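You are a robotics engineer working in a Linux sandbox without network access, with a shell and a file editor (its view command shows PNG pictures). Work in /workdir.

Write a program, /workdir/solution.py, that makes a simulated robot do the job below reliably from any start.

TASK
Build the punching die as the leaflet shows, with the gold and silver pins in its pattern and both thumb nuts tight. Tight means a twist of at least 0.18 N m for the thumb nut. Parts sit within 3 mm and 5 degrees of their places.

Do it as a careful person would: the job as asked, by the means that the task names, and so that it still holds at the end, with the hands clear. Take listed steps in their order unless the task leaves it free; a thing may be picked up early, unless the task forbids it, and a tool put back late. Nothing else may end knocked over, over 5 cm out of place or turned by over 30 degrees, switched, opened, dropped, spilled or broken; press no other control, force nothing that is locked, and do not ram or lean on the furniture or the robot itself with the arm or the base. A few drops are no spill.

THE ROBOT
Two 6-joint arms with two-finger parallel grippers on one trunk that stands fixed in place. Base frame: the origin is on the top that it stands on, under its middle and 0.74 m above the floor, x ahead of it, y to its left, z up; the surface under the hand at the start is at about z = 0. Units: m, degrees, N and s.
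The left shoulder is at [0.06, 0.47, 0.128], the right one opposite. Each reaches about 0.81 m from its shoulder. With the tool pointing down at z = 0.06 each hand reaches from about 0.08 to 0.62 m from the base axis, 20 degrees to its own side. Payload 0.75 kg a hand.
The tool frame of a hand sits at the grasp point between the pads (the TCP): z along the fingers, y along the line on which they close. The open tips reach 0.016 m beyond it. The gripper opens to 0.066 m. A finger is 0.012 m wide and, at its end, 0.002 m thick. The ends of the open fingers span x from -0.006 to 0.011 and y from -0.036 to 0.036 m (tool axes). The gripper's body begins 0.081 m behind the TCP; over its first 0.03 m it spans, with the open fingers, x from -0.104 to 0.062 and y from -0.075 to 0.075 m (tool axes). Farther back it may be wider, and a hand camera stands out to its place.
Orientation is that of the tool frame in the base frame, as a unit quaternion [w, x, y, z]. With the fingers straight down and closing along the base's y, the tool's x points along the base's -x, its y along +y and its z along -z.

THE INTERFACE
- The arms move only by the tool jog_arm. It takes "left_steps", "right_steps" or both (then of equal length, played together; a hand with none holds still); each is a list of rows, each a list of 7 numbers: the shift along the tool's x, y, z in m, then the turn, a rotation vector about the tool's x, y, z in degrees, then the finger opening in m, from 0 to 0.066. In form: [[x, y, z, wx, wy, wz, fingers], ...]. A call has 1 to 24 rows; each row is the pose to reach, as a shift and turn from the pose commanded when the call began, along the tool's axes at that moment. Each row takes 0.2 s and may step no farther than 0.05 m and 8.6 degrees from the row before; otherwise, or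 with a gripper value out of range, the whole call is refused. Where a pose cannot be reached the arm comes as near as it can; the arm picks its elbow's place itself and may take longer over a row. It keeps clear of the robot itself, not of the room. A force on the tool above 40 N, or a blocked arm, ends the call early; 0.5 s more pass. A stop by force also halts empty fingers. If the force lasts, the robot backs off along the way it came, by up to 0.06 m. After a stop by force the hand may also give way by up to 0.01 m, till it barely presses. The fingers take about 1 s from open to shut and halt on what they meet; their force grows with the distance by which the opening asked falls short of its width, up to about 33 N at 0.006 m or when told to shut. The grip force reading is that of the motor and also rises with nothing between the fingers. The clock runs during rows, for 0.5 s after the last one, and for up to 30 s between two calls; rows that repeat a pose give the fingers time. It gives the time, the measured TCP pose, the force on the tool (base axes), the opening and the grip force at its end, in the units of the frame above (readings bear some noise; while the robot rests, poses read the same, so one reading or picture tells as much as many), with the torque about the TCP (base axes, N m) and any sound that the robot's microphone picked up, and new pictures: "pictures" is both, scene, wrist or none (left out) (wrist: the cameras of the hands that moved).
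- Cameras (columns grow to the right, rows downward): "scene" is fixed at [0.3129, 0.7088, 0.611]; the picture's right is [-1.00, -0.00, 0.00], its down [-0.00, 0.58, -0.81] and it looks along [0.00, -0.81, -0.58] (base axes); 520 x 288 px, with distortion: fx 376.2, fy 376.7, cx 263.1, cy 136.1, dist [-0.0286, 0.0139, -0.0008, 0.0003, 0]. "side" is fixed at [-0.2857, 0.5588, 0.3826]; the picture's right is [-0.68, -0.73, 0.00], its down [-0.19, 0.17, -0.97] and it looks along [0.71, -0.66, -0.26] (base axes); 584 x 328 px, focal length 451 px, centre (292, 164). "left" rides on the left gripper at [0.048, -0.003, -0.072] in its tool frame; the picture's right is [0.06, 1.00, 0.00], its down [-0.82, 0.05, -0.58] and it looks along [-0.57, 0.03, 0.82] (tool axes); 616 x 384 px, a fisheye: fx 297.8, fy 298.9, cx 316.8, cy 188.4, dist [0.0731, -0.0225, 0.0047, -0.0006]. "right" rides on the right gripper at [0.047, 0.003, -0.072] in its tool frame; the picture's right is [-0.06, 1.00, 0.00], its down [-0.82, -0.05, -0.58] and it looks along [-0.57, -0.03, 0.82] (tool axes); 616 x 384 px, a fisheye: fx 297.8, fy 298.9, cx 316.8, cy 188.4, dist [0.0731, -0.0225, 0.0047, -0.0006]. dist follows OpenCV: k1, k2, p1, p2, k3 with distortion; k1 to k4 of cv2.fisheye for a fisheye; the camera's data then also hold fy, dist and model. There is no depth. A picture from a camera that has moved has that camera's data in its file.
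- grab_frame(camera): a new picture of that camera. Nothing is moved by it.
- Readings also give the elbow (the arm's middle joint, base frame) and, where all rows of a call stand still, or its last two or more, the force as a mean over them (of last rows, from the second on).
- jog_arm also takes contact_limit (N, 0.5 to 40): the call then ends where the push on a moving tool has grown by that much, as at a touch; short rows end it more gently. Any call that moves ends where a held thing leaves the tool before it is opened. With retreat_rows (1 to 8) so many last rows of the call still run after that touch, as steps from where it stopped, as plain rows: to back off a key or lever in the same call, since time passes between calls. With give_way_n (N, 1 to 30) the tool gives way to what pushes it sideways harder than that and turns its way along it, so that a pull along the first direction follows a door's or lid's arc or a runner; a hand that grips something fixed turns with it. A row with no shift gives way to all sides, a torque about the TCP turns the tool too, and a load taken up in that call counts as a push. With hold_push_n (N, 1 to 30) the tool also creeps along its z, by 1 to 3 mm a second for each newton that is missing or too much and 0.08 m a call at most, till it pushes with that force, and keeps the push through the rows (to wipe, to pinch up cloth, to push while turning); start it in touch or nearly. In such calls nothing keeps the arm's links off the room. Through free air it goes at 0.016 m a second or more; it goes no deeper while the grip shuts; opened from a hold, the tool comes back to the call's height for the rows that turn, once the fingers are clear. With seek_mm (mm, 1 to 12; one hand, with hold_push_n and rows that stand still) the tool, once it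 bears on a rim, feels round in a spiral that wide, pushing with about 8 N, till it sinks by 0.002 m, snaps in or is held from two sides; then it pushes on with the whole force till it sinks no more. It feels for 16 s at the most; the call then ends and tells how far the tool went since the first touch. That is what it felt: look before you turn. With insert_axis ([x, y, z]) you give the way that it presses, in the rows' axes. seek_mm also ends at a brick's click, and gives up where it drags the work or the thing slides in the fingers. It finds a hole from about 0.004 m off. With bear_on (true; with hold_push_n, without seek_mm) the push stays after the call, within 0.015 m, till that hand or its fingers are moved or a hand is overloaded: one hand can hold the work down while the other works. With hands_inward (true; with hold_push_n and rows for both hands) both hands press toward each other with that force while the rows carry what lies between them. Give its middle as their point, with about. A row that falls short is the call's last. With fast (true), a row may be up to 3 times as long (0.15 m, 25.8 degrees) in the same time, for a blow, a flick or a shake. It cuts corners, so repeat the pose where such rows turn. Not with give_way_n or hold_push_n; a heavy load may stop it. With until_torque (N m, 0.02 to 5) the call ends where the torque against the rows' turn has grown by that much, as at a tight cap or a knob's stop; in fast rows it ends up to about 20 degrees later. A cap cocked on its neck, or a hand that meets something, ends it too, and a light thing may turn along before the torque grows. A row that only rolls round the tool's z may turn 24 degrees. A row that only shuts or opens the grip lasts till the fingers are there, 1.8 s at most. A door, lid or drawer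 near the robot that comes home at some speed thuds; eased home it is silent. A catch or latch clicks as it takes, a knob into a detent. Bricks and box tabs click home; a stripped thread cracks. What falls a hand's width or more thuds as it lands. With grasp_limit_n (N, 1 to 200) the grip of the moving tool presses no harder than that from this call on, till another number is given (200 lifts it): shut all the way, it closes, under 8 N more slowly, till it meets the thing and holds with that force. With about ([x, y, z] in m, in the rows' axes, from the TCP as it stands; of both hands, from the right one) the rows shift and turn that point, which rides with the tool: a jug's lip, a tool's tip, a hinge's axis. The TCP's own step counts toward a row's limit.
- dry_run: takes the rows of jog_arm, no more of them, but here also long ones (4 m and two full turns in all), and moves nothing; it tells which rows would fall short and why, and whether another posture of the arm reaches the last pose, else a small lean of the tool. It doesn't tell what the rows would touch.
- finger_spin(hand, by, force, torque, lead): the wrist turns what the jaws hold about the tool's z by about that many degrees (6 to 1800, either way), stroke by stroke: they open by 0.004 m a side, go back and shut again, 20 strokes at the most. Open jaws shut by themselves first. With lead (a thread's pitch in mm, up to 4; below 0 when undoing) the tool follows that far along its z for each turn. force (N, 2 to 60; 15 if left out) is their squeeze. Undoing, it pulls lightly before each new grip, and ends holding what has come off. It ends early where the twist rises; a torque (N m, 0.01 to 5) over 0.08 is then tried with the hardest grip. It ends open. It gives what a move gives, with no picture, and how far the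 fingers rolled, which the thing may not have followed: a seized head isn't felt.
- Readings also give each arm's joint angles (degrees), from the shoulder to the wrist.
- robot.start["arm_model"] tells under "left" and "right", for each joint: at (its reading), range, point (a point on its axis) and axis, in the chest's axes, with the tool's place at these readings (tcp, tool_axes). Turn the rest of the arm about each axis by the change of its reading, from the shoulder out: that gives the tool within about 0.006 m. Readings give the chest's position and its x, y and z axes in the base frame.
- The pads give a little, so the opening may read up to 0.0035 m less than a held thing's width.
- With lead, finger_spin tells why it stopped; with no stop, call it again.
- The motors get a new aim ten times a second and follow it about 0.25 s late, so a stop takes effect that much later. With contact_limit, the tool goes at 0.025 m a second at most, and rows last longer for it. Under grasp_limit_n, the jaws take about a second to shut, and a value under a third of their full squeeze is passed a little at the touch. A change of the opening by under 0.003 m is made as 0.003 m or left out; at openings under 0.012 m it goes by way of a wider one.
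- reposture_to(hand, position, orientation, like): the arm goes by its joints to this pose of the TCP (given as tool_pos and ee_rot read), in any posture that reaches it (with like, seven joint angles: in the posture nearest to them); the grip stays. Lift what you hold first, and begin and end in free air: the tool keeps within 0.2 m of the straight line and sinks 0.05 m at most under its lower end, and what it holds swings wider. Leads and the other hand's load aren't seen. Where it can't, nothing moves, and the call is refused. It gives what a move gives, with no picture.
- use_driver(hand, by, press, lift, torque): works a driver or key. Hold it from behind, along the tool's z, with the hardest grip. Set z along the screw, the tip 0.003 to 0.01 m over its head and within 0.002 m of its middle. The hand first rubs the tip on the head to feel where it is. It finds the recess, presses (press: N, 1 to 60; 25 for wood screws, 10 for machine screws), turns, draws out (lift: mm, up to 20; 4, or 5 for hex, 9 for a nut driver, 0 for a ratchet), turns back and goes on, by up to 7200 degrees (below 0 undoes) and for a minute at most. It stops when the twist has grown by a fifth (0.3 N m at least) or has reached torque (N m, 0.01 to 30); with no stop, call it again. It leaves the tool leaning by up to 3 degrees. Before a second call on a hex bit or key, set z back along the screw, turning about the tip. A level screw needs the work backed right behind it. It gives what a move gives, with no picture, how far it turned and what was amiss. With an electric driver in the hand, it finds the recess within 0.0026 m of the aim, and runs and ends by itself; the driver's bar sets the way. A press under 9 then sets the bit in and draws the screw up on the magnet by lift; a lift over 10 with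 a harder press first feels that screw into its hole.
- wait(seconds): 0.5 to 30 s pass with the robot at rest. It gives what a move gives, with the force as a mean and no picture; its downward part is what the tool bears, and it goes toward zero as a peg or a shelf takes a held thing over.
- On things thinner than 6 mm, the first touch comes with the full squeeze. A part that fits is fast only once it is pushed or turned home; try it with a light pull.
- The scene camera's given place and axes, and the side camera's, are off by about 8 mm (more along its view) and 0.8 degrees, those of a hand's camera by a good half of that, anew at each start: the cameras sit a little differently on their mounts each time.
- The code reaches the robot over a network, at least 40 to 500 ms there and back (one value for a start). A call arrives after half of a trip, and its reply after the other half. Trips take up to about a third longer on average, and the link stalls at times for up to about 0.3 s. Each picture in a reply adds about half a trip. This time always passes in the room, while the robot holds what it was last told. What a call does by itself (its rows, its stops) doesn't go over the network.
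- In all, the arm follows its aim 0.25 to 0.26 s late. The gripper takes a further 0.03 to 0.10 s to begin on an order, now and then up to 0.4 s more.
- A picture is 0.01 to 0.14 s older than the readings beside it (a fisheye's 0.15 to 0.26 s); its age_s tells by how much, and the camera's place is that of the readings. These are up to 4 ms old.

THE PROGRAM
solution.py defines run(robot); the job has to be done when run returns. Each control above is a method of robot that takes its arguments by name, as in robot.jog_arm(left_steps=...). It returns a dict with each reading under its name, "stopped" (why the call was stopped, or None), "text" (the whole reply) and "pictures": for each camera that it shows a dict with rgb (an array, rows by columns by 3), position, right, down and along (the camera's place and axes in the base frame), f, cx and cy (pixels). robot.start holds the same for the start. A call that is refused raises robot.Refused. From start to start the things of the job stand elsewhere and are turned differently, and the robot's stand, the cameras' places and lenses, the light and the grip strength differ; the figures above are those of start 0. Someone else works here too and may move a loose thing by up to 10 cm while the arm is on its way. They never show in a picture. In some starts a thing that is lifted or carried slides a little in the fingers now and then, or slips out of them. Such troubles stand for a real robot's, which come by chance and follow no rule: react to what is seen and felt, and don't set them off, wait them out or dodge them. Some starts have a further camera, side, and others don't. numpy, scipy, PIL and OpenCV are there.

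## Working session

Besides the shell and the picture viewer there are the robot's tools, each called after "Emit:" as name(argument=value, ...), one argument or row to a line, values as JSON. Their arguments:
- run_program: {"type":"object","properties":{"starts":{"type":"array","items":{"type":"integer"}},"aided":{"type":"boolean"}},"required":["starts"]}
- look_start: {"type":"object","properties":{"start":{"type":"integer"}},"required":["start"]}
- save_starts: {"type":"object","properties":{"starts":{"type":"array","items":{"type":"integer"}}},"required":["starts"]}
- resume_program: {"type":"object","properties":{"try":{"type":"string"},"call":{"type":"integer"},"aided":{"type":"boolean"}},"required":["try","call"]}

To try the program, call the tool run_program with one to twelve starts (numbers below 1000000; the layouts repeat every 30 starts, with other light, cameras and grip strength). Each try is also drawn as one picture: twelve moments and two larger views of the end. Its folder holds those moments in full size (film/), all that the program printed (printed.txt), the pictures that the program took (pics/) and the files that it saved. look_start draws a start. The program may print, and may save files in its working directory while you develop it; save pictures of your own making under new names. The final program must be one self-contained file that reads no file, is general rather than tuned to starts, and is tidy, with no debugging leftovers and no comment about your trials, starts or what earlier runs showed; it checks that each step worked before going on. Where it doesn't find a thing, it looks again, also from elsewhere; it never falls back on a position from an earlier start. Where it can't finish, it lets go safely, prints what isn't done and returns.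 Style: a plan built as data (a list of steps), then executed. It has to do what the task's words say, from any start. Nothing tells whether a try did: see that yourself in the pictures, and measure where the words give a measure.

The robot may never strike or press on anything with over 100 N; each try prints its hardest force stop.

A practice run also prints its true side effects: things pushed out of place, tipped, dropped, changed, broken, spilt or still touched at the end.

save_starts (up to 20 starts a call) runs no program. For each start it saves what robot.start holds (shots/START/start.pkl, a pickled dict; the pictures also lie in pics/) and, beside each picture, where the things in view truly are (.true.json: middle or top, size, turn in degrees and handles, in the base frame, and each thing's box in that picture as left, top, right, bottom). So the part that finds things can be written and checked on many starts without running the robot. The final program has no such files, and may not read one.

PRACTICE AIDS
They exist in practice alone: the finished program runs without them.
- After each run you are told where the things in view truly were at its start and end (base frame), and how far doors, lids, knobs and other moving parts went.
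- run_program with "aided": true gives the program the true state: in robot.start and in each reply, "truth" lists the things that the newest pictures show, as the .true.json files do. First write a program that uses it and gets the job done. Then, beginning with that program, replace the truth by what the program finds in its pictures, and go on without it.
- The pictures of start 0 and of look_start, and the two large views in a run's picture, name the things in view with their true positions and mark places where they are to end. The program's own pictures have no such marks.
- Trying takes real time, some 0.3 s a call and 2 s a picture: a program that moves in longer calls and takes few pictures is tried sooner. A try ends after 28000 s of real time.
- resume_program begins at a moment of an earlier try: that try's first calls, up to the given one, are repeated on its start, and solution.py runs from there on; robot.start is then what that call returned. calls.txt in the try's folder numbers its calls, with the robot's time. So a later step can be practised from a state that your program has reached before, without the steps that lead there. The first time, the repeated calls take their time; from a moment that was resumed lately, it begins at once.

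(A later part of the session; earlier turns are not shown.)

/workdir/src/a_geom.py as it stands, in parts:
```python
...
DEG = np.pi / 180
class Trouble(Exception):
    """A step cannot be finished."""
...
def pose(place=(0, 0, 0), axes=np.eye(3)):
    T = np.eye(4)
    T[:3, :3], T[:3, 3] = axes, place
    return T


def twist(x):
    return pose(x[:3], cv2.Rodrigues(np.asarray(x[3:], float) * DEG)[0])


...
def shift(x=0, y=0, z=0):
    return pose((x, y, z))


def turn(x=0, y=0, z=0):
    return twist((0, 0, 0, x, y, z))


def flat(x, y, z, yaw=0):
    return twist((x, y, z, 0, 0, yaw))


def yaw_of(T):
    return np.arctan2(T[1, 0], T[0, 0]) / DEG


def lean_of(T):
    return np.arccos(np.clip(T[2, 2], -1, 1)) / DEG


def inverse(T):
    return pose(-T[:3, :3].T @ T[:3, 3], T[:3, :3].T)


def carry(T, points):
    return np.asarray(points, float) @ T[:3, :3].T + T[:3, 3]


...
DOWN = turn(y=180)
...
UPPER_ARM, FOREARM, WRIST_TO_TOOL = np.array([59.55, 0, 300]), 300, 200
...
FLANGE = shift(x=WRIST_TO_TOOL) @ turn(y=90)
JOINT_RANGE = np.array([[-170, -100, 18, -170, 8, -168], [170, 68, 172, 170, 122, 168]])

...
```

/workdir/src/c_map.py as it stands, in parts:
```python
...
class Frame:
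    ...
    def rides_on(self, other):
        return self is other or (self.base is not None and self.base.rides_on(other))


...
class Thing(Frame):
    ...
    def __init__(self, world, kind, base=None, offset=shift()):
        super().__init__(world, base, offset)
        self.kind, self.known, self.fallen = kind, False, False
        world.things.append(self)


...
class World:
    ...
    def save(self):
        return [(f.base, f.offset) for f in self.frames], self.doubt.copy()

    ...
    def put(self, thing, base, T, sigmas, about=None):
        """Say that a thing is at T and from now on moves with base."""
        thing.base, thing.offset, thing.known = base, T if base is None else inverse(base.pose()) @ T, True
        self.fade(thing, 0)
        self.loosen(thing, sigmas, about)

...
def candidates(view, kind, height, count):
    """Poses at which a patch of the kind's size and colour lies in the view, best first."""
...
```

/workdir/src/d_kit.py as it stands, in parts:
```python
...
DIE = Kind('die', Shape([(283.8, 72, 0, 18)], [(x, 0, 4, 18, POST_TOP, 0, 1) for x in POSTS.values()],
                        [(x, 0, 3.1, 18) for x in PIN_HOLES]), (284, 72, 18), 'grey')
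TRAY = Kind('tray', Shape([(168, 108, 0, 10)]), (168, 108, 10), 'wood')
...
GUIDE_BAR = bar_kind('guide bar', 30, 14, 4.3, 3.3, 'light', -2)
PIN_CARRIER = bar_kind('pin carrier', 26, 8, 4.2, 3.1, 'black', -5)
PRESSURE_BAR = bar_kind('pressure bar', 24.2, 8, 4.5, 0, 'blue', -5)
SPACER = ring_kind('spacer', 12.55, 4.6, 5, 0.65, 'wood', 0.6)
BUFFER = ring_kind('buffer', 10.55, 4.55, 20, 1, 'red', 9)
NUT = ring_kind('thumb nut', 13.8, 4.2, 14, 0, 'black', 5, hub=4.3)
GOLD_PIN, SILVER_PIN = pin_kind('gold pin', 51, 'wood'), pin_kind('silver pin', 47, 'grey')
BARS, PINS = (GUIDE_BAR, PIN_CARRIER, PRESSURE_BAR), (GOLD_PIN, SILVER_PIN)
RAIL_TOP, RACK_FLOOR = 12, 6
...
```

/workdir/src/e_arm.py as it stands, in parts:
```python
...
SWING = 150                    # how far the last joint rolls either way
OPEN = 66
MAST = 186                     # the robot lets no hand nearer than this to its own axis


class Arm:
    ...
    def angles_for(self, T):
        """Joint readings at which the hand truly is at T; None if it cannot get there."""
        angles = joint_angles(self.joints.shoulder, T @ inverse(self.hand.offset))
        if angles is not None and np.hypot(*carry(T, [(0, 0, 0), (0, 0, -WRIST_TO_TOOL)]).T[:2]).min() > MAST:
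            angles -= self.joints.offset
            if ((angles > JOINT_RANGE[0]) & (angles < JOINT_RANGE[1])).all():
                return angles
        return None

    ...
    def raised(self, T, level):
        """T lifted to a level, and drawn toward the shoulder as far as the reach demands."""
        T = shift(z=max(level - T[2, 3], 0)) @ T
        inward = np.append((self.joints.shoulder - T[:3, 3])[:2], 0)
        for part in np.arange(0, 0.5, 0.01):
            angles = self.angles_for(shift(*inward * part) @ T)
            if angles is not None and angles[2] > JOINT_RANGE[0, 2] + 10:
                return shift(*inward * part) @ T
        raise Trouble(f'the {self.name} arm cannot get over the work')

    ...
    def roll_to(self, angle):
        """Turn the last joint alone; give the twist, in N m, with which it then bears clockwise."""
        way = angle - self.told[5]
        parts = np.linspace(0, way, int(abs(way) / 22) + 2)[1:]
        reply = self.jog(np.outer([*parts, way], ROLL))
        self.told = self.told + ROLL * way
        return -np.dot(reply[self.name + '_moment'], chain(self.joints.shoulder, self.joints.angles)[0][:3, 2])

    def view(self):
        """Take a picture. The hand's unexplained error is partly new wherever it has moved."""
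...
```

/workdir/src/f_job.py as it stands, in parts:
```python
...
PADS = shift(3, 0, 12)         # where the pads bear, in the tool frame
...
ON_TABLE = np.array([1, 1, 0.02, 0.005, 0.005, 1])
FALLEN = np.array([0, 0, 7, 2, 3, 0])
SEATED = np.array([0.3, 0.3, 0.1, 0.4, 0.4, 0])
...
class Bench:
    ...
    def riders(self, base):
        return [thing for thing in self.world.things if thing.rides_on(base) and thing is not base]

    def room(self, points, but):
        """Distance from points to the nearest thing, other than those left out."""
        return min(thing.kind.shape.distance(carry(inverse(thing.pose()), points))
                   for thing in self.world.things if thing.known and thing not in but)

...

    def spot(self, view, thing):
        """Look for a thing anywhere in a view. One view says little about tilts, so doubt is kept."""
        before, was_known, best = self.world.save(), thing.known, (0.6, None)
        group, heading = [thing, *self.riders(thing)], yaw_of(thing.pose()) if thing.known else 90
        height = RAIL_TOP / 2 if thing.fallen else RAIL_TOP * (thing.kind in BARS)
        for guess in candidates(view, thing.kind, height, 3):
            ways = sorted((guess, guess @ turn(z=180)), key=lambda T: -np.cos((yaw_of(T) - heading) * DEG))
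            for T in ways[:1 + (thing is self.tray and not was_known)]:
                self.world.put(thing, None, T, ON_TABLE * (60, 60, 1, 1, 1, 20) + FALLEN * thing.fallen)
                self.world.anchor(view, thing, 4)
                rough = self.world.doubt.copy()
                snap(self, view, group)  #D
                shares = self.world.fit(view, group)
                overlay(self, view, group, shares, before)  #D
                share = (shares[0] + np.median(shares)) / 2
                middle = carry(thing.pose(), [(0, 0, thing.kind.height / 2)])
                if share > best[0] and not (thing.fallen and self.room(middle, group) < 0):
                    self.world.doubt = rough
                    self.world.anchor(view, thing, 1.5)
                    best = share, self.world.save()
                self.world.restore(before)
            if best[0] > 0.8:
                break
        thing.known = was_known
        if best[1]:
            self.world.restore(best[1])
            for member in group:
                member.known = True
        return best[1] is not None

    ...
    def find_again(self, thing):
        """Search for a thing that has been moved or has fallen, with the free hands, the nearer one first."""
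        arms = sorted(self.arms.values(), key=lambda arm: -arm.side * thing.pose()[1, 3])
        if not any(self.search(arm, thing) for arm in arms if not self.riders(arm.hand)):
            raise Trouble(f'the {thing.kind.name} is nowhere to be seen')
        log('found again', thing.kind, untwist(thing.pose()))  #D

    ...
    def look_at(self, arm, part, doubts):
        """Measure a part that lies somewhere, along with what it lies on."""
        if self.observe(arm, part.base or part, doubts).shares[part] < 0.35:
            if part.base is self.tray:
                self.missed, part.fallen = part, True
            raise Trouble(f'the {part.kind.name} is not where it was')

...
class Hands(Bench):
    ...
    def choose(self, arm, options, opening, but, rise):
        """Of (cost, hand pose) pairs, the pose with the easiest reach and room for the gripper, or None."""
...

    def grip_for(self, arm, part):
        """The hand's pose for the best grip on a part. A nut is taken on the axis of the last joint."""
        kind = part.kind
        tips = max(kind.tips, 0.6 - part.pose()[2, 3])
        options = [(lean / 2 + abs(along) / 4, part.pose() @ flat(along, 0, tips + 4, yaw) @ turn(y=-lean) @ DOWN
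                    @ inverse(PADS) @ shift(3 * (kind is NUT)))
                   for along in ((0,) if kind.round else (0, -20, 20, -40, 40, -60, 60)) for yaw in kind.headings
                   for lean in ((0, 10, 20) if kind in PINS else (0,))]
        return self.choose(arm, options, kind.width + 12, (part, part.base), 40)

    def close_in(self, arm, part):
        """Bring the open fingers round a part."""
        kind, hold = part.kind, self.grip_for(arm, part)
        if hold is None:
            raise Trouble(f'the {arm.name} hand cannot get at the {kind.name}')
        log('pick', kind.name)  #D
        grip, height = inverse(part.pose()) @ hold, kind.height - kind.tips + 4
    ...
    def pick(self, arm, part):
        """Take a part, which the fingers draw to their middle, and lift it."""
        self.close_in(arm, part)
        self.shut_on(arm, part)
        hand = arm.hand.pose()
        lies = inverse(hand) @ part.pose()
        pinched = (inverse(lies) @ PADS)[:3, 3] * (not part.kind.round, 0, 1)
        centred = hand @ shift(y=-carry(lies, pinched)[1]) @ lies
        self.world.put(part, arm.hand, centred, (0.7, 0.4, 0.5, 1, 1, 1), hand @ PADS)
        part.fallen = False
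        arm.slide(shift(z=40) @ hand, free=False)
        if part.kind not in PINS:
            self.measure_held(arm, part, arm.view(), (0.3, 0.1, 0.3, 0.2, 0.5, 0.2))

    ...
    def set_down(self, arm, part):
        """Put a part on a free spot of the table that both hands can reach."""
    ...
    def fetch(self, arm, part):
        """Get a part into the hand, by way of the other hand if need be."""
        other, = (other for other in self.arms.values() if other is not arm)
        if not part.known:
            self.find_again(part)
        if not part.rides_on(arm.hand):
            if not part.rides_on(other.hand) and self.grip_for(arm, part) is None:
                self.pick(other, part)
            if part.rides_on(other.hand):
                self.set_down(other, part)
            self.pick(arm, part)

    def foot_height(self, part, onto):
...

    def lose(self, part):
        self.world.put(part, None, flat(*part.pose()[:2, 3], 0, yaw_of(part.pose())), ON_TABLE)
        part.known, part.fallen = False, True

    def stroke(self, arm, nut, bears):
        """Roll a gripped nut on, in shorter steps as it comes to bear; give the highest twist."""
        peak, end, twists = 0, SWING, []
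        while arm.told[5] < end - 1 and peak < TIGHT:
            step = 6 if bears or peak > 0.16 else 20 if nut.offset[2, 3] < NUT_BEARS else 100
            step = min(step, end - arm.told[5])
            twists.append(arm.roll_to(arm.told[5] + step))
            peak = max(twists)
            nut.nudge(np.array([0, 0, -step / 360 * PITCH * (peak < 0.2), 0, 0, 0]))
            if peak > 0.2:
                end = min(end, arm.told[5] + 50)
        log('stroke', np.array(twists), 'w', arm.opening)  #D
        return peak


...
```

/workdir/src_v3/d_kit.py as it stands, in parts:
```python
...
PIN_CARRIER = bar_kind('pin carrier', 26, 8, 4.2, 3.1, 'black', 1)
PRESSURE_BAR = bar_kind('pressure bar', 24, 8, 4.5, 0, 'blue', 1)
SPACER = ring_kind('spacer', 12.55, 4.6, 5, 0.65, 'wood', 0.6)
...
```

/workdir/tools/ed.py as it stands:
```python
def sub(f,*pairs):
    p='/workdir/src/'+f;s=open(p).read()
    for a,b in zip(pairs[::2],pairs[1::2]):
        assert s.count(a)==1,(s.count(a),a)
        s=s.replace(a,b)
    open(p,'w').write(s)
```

```bash
cd /workdir && cat > /tmp/e.py <<'E'
import sys;sys.path.insert(0,'tools')
from ed import sub
sub('d_kit.py',"'pressure bar', 24.2,","'pressure bar', 24,")
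sub('a_geom.py',"np.array([[-170, -100, 18, -170, 8, -168], [170, 68, 172, 170, 122, 168]])","np.array([[-75.5, -100, 18, -170, 8, -168], [75.5, 68, 172, 170, 122, 168]])")
sub('e_arm.py',
"MAST = 186                     # the robot lets no hand nearer than this to its own axis\n","TRUNK = 100                    # no hand comes nearer than this to the robot's own axis\n",
"np.hypot(*carry(T, [(0, 0, 0), (0, 0, -WRIST_TO_TOOL)]).T[:2]).min() > MAST","np.hypot(*T[:2, 3]) > TRUNK",
'''and drawn toward the shoulder as far as the reach demands."""''','''and drawn toward the middle of the arm's range as far as the reach demands."""''',
"inward = np.append((self.joints.shoulder - T[:3, 3])[:2], 0)\n        for part in np.arange(0, 0.5, 0.01):",
"inward = np.append((280, 360 * self.side) - T[:2, 3], 0)\n        for part in np.arange(0, 1, 0.01):")
sub('c_map.py',"self.kind, self.known, self.fallen = kind, False, False","self.kind, self.known, self.fallen, self.home = kind, False, False, None")
sub('f_job.py',
'''    def spot(self, view, thing):
        """Look for a thing anywhere in a view. One view says little about tilts, so doubt is kept."""
        before, was_known, best = self.world.save(), thing.known, (0.6, None)
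        group, heading = [thing, *self.riders(thing)], yaw_of(thing.pose()) if thing.known else 90
        height = RAIL_TOP / 2 if thing.fallen else RAIL_TOP * (thing.kind in BARS)
        for guess in candidates(view, thing.kind, height, 3):
            ways = sorted((guess, guess @ turn(z=180)), key=lambda T: -np.cos((yaw_of(T) - heading) * DEG))
            for T in ways[:1 + (thing is self.tray and not was_known)]:
                self.world.put(thing, None, T, ON_TABLE * (60, 60, 1, 1, 1, 20) + FALLEN * thing.fallen)
''','''    def guesses(self, view, thing):
        """Where a thing may be, going by colour. Something small has to stand on the table or on a flat thing."""
        if not thing.kind.round:
            return candidates(view, thing.kind, RAIL_TOP * (thing.kind in BARS) / (1 + thing.fallen), 3)
        places = [T for z in (0, TRAY.height, DIE.height) for T in candidates(view, thing.kind, z, 5)]
        places = [T for T in places if self.room(carry(T, [(0, 0, 1)]), [thing]) > 0
                  and (T[2, 3] == 0 or self.room(carry(T, [(0, 0, -1)]), [thing]) < 0)]
        return sorted(places, key=lambda T: np.linalg.norm((T - thing.pose())[:2, 3]))[:4]

    def spot(self, view, thing):
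        """Look for a thing anywhere in a view. One view says little about tilts, so doubt is kept."""
        before, was_known, best, last = self.world.save(), thing.known, (0.6, None), thing.pose()
        group, heading = [thing, *self.riders(thing)], yaw_of(last) if thing.known else 90
        doubt = ON_TABLE * (60, 60, 1, 1, 1, 20) + FALLEN * (thing.fallen and not thing.kind.round)
        for guess in self.guesses(view, thing):
            ways = sorted((guess, guess @ turn(z=180)), key=lambda T: -np.cos((yaw_of(T) - heading) * DEG))
            for T in ways[:1 + (thing is self.tray and not was_known)]:
                self.world.put(thing, None, T, doubt)
''',
'''                share = (shares[0] + np.median(shares)) / 2
''','''                share = (shares[0] + np.median(shares)) / 2
                share -= thing.kind.round * np.linalg.norm((thing.pose() - last)[:2, 3]) / 1200
''',
'''            if part.base is self.tray:
                self.missed, part.fallen = part, True
''','''            if part.base is not self.die:
                self.missed = part
''',
'''    def grip_for(self, arm, part):
        """The hand's pose for the best grip on a part. A nut is taken on the axis of the last joint."""
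        kind = part.kind
        tips = max(kind.tips, 0.6 - part.pose()[2, 3])
        options = [(lean / 2 + abs(along) / 4, part.pose() @ flat(along, 0, tips + 4, yaw) @ turn(y=-lean) @ DOWN
                    @ inverse(PADS) @ shift(3 * (kind is NUT)))
                   for along in ((0,) if kind.round else (0, -20, 20, -40, 40, -60, 60)) for yaw in kind.headings
                   for lean in ((0, 10, 20) if kind in PINS else (0,))]
        return self.choose(arm, options, kind.width + 12, (part, part.base), 40)

    def close_in(self, arm, part):
        """Bring the open fingers round a part."""
        kind, hold = part.kind, self.grip_for(arm, part)
        if hold is None:
            raise Trouble(f'the {arm.name} hand cannot get at the {kind.name}')
''','''    def grip_for(self, arm, part, may_lean=False):
        """The hand's pose for the best grip on a part, or None. A nut is taken on the axis of the last joint."""
        kind, options = part.kind, []
        for lean in (0, 10, 20) if kind in PINS else (0, 10, 18, 26) if may_lean and kind.round else (0,):
            tips = max(kind.tips, 0.6 + 5 * np.sin(lean * DEG) - (part.base is None) * part.pose()[2, 3] * (not kind.round))
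            grip = shift(z=tips + 4) @ turn(y=-lean) @ DOWN @ inverse(PADS) @ shift(3 * (kind is NUT))
            options += [(lean / 2 + abs(along) / 4, part.pose() @ flat(along, 0, 0, yaw) @ grip)
                        for along in ((0,) if kind.round else (0, -20, 20, -40, 40, -60, 60)) for yaw in kind.headings]
        return self.choose(arm, options, kind.width + 12, (part, part.base), 40)

    def close_in(self, arm, part):
        """Bring the open fingers round a part."""
        kind, hold = part.kind, self.grip_for(arm, part)
        if hold is None and (hold := self.grip_for(arm, part, True)) is None:
            self.missed = None if part.base else part
            raise Trouble(f'the {arm.name} hand cannot get at the {kind.name}')
''',
'''        self.world.put(part, arm.hand, centred, (0.7, 0.4, 0.5, 1, 1, 1), hand @ PADS)
        part.fallen = False
''','''        part.fallen, part.home = False, (part.base, part.pose())
        self.world.put(part, arm.hand, centred, (0.7, 0.4, 0.5, 1, 1, 1), hand @ PADS)
''',
'''        """Get a part into the hand, by way of the other hand if need be."""
        other, = (other for other in self.arms.values() if other is not arm)
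        if not part.known:
            self.find_again(part)
        if not part.rides_on(arm.hand):
            if not part.rides_on(other.hand) and self.grip_for(arm, part) is None:
                self.pick(other, part)
            if part.rides_on(other.hand):
                self.set_down(other, part)
            self.pick(arm, part)
''','''        """Get a part into the hand. One that lies awkwardly is first moved to a free spot, by either hand."""
        other, = (other for other in self.arms.values() if other is not arm)
        if not part.known:
            self.find_again(part)
        if part.base not in (arm.hand, other.hand):
            takers = ((arm, False), (other, False), (arm, True), (other, True))
            self.pick(next((a for a, lean in takers if self.grip_for(a, part, lean) is not None), arm), part)
        holder = arm if part.base is arm.hand else other
        if holder is other or (part.kind in RINGS and lean_of(DOWN @ part.offset) > 6):
            self.set_down(holder, part)
            self.pick(arm, part)
''',
'''    def lose(self, part):
        self.world.put(part, None, flat(*part.pose()[:2, 3], 0, yaw_of(part.pose())), ON_TABLE)
        part.known, part.fallen = False, True
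''','''    def lose(self, part):
        """A part that fell right over its peg or hole is looked for there first; any other has to be searched for."""
        base, home = part.home
        if base and np.linalg.norm((part.pose() - home)[:2, 3]) < 12:
            self.world.put(part, base, home, SEATED + ON_TABLE * 3)
        else:
            self.world.put(part, None, flat(*part.pose()[:2, 3], 0, yaw_of(part.pose())), ON_TABLE)
            part.known, part.fallen = False, True
''',
'''        """Roll a gripped nut on, in shorter steps as it comes to bear; give the highest twist."""
        peak, end, twists = 0, SWING, []
''','''        """Roll a gripped nut on, in shorter steps as it comes to bear, till the fingers slip; give the peak twist."""
        peak, end = 0, SWING
        twists = []  #D
''',
'''            twists.append(arm.roll_to(arm.told[5] + step))
            peak = max(twists)
''','''            felt = arm.roll_to(arm.told[5] + step)
            twists.append(felt)  #D
            peak = max(peak, felt)
''',
'''                end = min(end, arm.told[5] + 50)
''','''                end = min(end, arm.told[5] + 50 * (felt > peak - 0.1))
''')
sub('d_kit.py',"BARS, PINS = (GUIDE_BAR, PIN_CARRIER, PRESSURE_BAR), (GOLD_PIN, SILVER_PIN)","BARS, RINGS, PINS = (GUIDE_BAR, PIN_CARRIER, PRESSURE_BAR), (SPACER, BUFFER, NUT), (GOLD_PIN, SILVER_PIN)")
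sub('f_job.py',"tips = max(kind.tips, 0.6 + 5 * np.sin(lean * DEG) - (part.base is None) * part.pose()[2, 3] * (not kind.round))","tips = max(kind.tips, 0.6 + 5 * np.sin(lean * DEG) - part.pose()[2, 3] * (kind in BARS))")
E
python3 /tmp/e.py && time python3 dev/dry.py
```

```text
0 ok 687 189 1258 [(6.5, 5.6, 'thread pressure bar'), (8.3, 0.4, 'pick thumb nut')] (53.9, 17.1, 'pick silver pin')
1 ok 690 189 1256 [(6.5, 5.4, 'thread pressure bar'), (8.9, 0.0, 'thread silver pin')] (6.5, 5.4, 'thread pressure bar')
2 ok 689 190 1256 [(6.5, 5.4, 'thread pressure bar'), (8.4, 0.5, 'thread silver pin')] (42.1, 10.3, 'pick silver pin')
3 ok 685 188 1248 [(6.5, 5.6, 'thread pressure bar'), (8.4, 0.4, 'thread silver pin')] (43.1, 19.7, 'pick silver pin')
4 ok 688 189 1259 [(6.5, 5.6, 'thread pressure bar'), (8.4, 0.2, 'thread silver pin')] (37.4, 10.2, 'pick silver pin')
5 ok 690 189 1272 [(6.5, 5.3, 'thread pressure bar'), (8.4, 0.5, 'thread silver pin')] (54.0, 10.3, 'pick silver pin')
6 ok 687 190 1251 [(6.5, 5.2, 'thread pressure bar'), (8.4, 0.9, 'thread silver pin')] (38.4, 10.3, 'pick silver pin')
7 ok 688 188 1262 [(6.5, 5.4, 'thread pressure bar'), (8.4, 0.5, 'thread silver pin')] (51.4, 18.5, 'pick silver pin')
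8 ok 687 189 1272 [(6.5, 5.4, 'thread pressure bar'), (7.8, 4.1, 'pick thumb nut')] (49.9, 10.1, 'pick silver pin')
9 ok 684 189 1239 [(6.5, 5.1, 'thread pressure bar'), (8.9, 0.1, 'thread silver pin')] (6.5, 5.1, 'thread pressure bar')
10 ok 687 189 1252 [(6.5, 5.2, 'thread pressure bar'), (8.4, 0.5, 'thread silver pin')] (47.8, 10.3, 'pick silver pin')
11 ok 685 189 1248 [(6.5, 5.6, 'thread pressure bar'), (8.0, 0.4, 'pick thumb nut')] (6.5, 5.6, 'thread pressure bar')
12 ok 685 188 1246 [(6.5, 5.5, 'thread pressure bar'), (8.4, 0.4, 'thread silver pin')] (45.4, 10.0, 'pick silver pin')
13 ok 686 188 1252 [(6.5, 5.7, 'thread pressure bar'), (7.9, 0.8, 'thread gold pin')] (46.5, 17.0, 'pick silver pin')
14 ok 684 188 1247 [(6.5, 5.3, 'thread pressure bar'), (8.9, 0.1, 'thread silver pin')] (56.1, 7.8, 'pick silver pin')
15 ok 689 189 1273 [(6.5, 5.4, 'thread pressure bar'), (8.4, 0.4, 'thread silver pin')] (62.1, 14.1, 'pick silver pin')
16 ok 684 188 1249 [(6.5, 5.5, 'thread pressure bar'), (8.4, 0.3, 'thread silver pin')] (46.6, 10.1, 'pick silver pin')
17 ok 687 188 1249 [(6.5, 5.4, 'thread pressure bar'), (8.9, 0.0, 'thread silver pin')] (6.5, 5.4, 'thread pressure bar')
18 ok 689 189 1259 [(6.5, 5.4, 'thread pressure bar'), (8.4, 0.4, 'thread silver pin')] (52.4, 10.3, 'pick silver pin')
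19 ok 684 189 1245 [(6.5, 5.5, 'thread pressure bar'), (8.4, 0.4, 'thread silver pin')] (42.0, 10.2, 'pick silver pin')
20 ok 686 189 1249 [(6.5, 5.5, 'thread pressure bar'), (8.4, 0.3, 'thread silver pin')] (45.5, 10.1, 'pick silver pin')
21 ok 688 189 1250 [(6.5, 5.2, 'thread pressure bar'), (8.4, 0.8, 'thread silver pin')] (16.0, 10.2, 'pick gold pin')
22 ok 685 188 1259 [(6.5, 5.3, 'thread pressure bar'), (8.4, 0.6, 'thread silver pin')] (44.7, 10.3, 'pick silver pin')
23 ok 684 188 1238 [(6.5, 5.4, 'thread pressure bar'), (8.9, 0.0, 'thread silver pin')] (31.9, 9.1, 'pick silver pin')
24 ok 685 190 1245 [(6.5, 5.4, 'thread pressure bar'), (8.9, 0.0, 'thread silver pin')] (6.5, 5.4, 'thread pressure bar')
25 ok 687 189 1251 [(6.5, 5.5, 'thread pressure bar'), (8.4, 0.6, 'thread silver pin')] (43.5, 10.1, 'pick silver pin')
26 ok 690 189 1270 [(6.5, 5.6, 'thread pressure bar'), (8.4, 0.2, 'thread silver pin')] (12.5, 10.3, 'pick gold pin')
27 ok 684 188 1245 [(6.5, 5.5, 'thread pressure bar'), (8.4, 0.4, 'thread silver pin')] (42.3, 10.2, 'pick silver pin')
28 ok 687 188 1251 [(6.5, 5.3, 'thread pressure bar'), (8.4, 0.5, 'thread silver pin')] (16.0, 10.3, 'pick gold pin')
29 ok 688 190 1249 [(6.5, 5.5, 'thread pressure bar'), (8.4, 0.5, 'thread silver pin')] (41.9, 10.1, 'pick silver pin')
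real	4m5.637s
user	4m4.963s
sys	0m0.290s
```

```bash
cd /workdir && python3 - <<'E'
import sys;sys.path.insert(0,'tools')
from ed import sub
sub('f_job.py',"            if part.base is not self.die:\n                self.missed = part\n","            if part.base is self.tray:\n                self.missed = part\n")
E
./build.py
```

```text
(no output)
```

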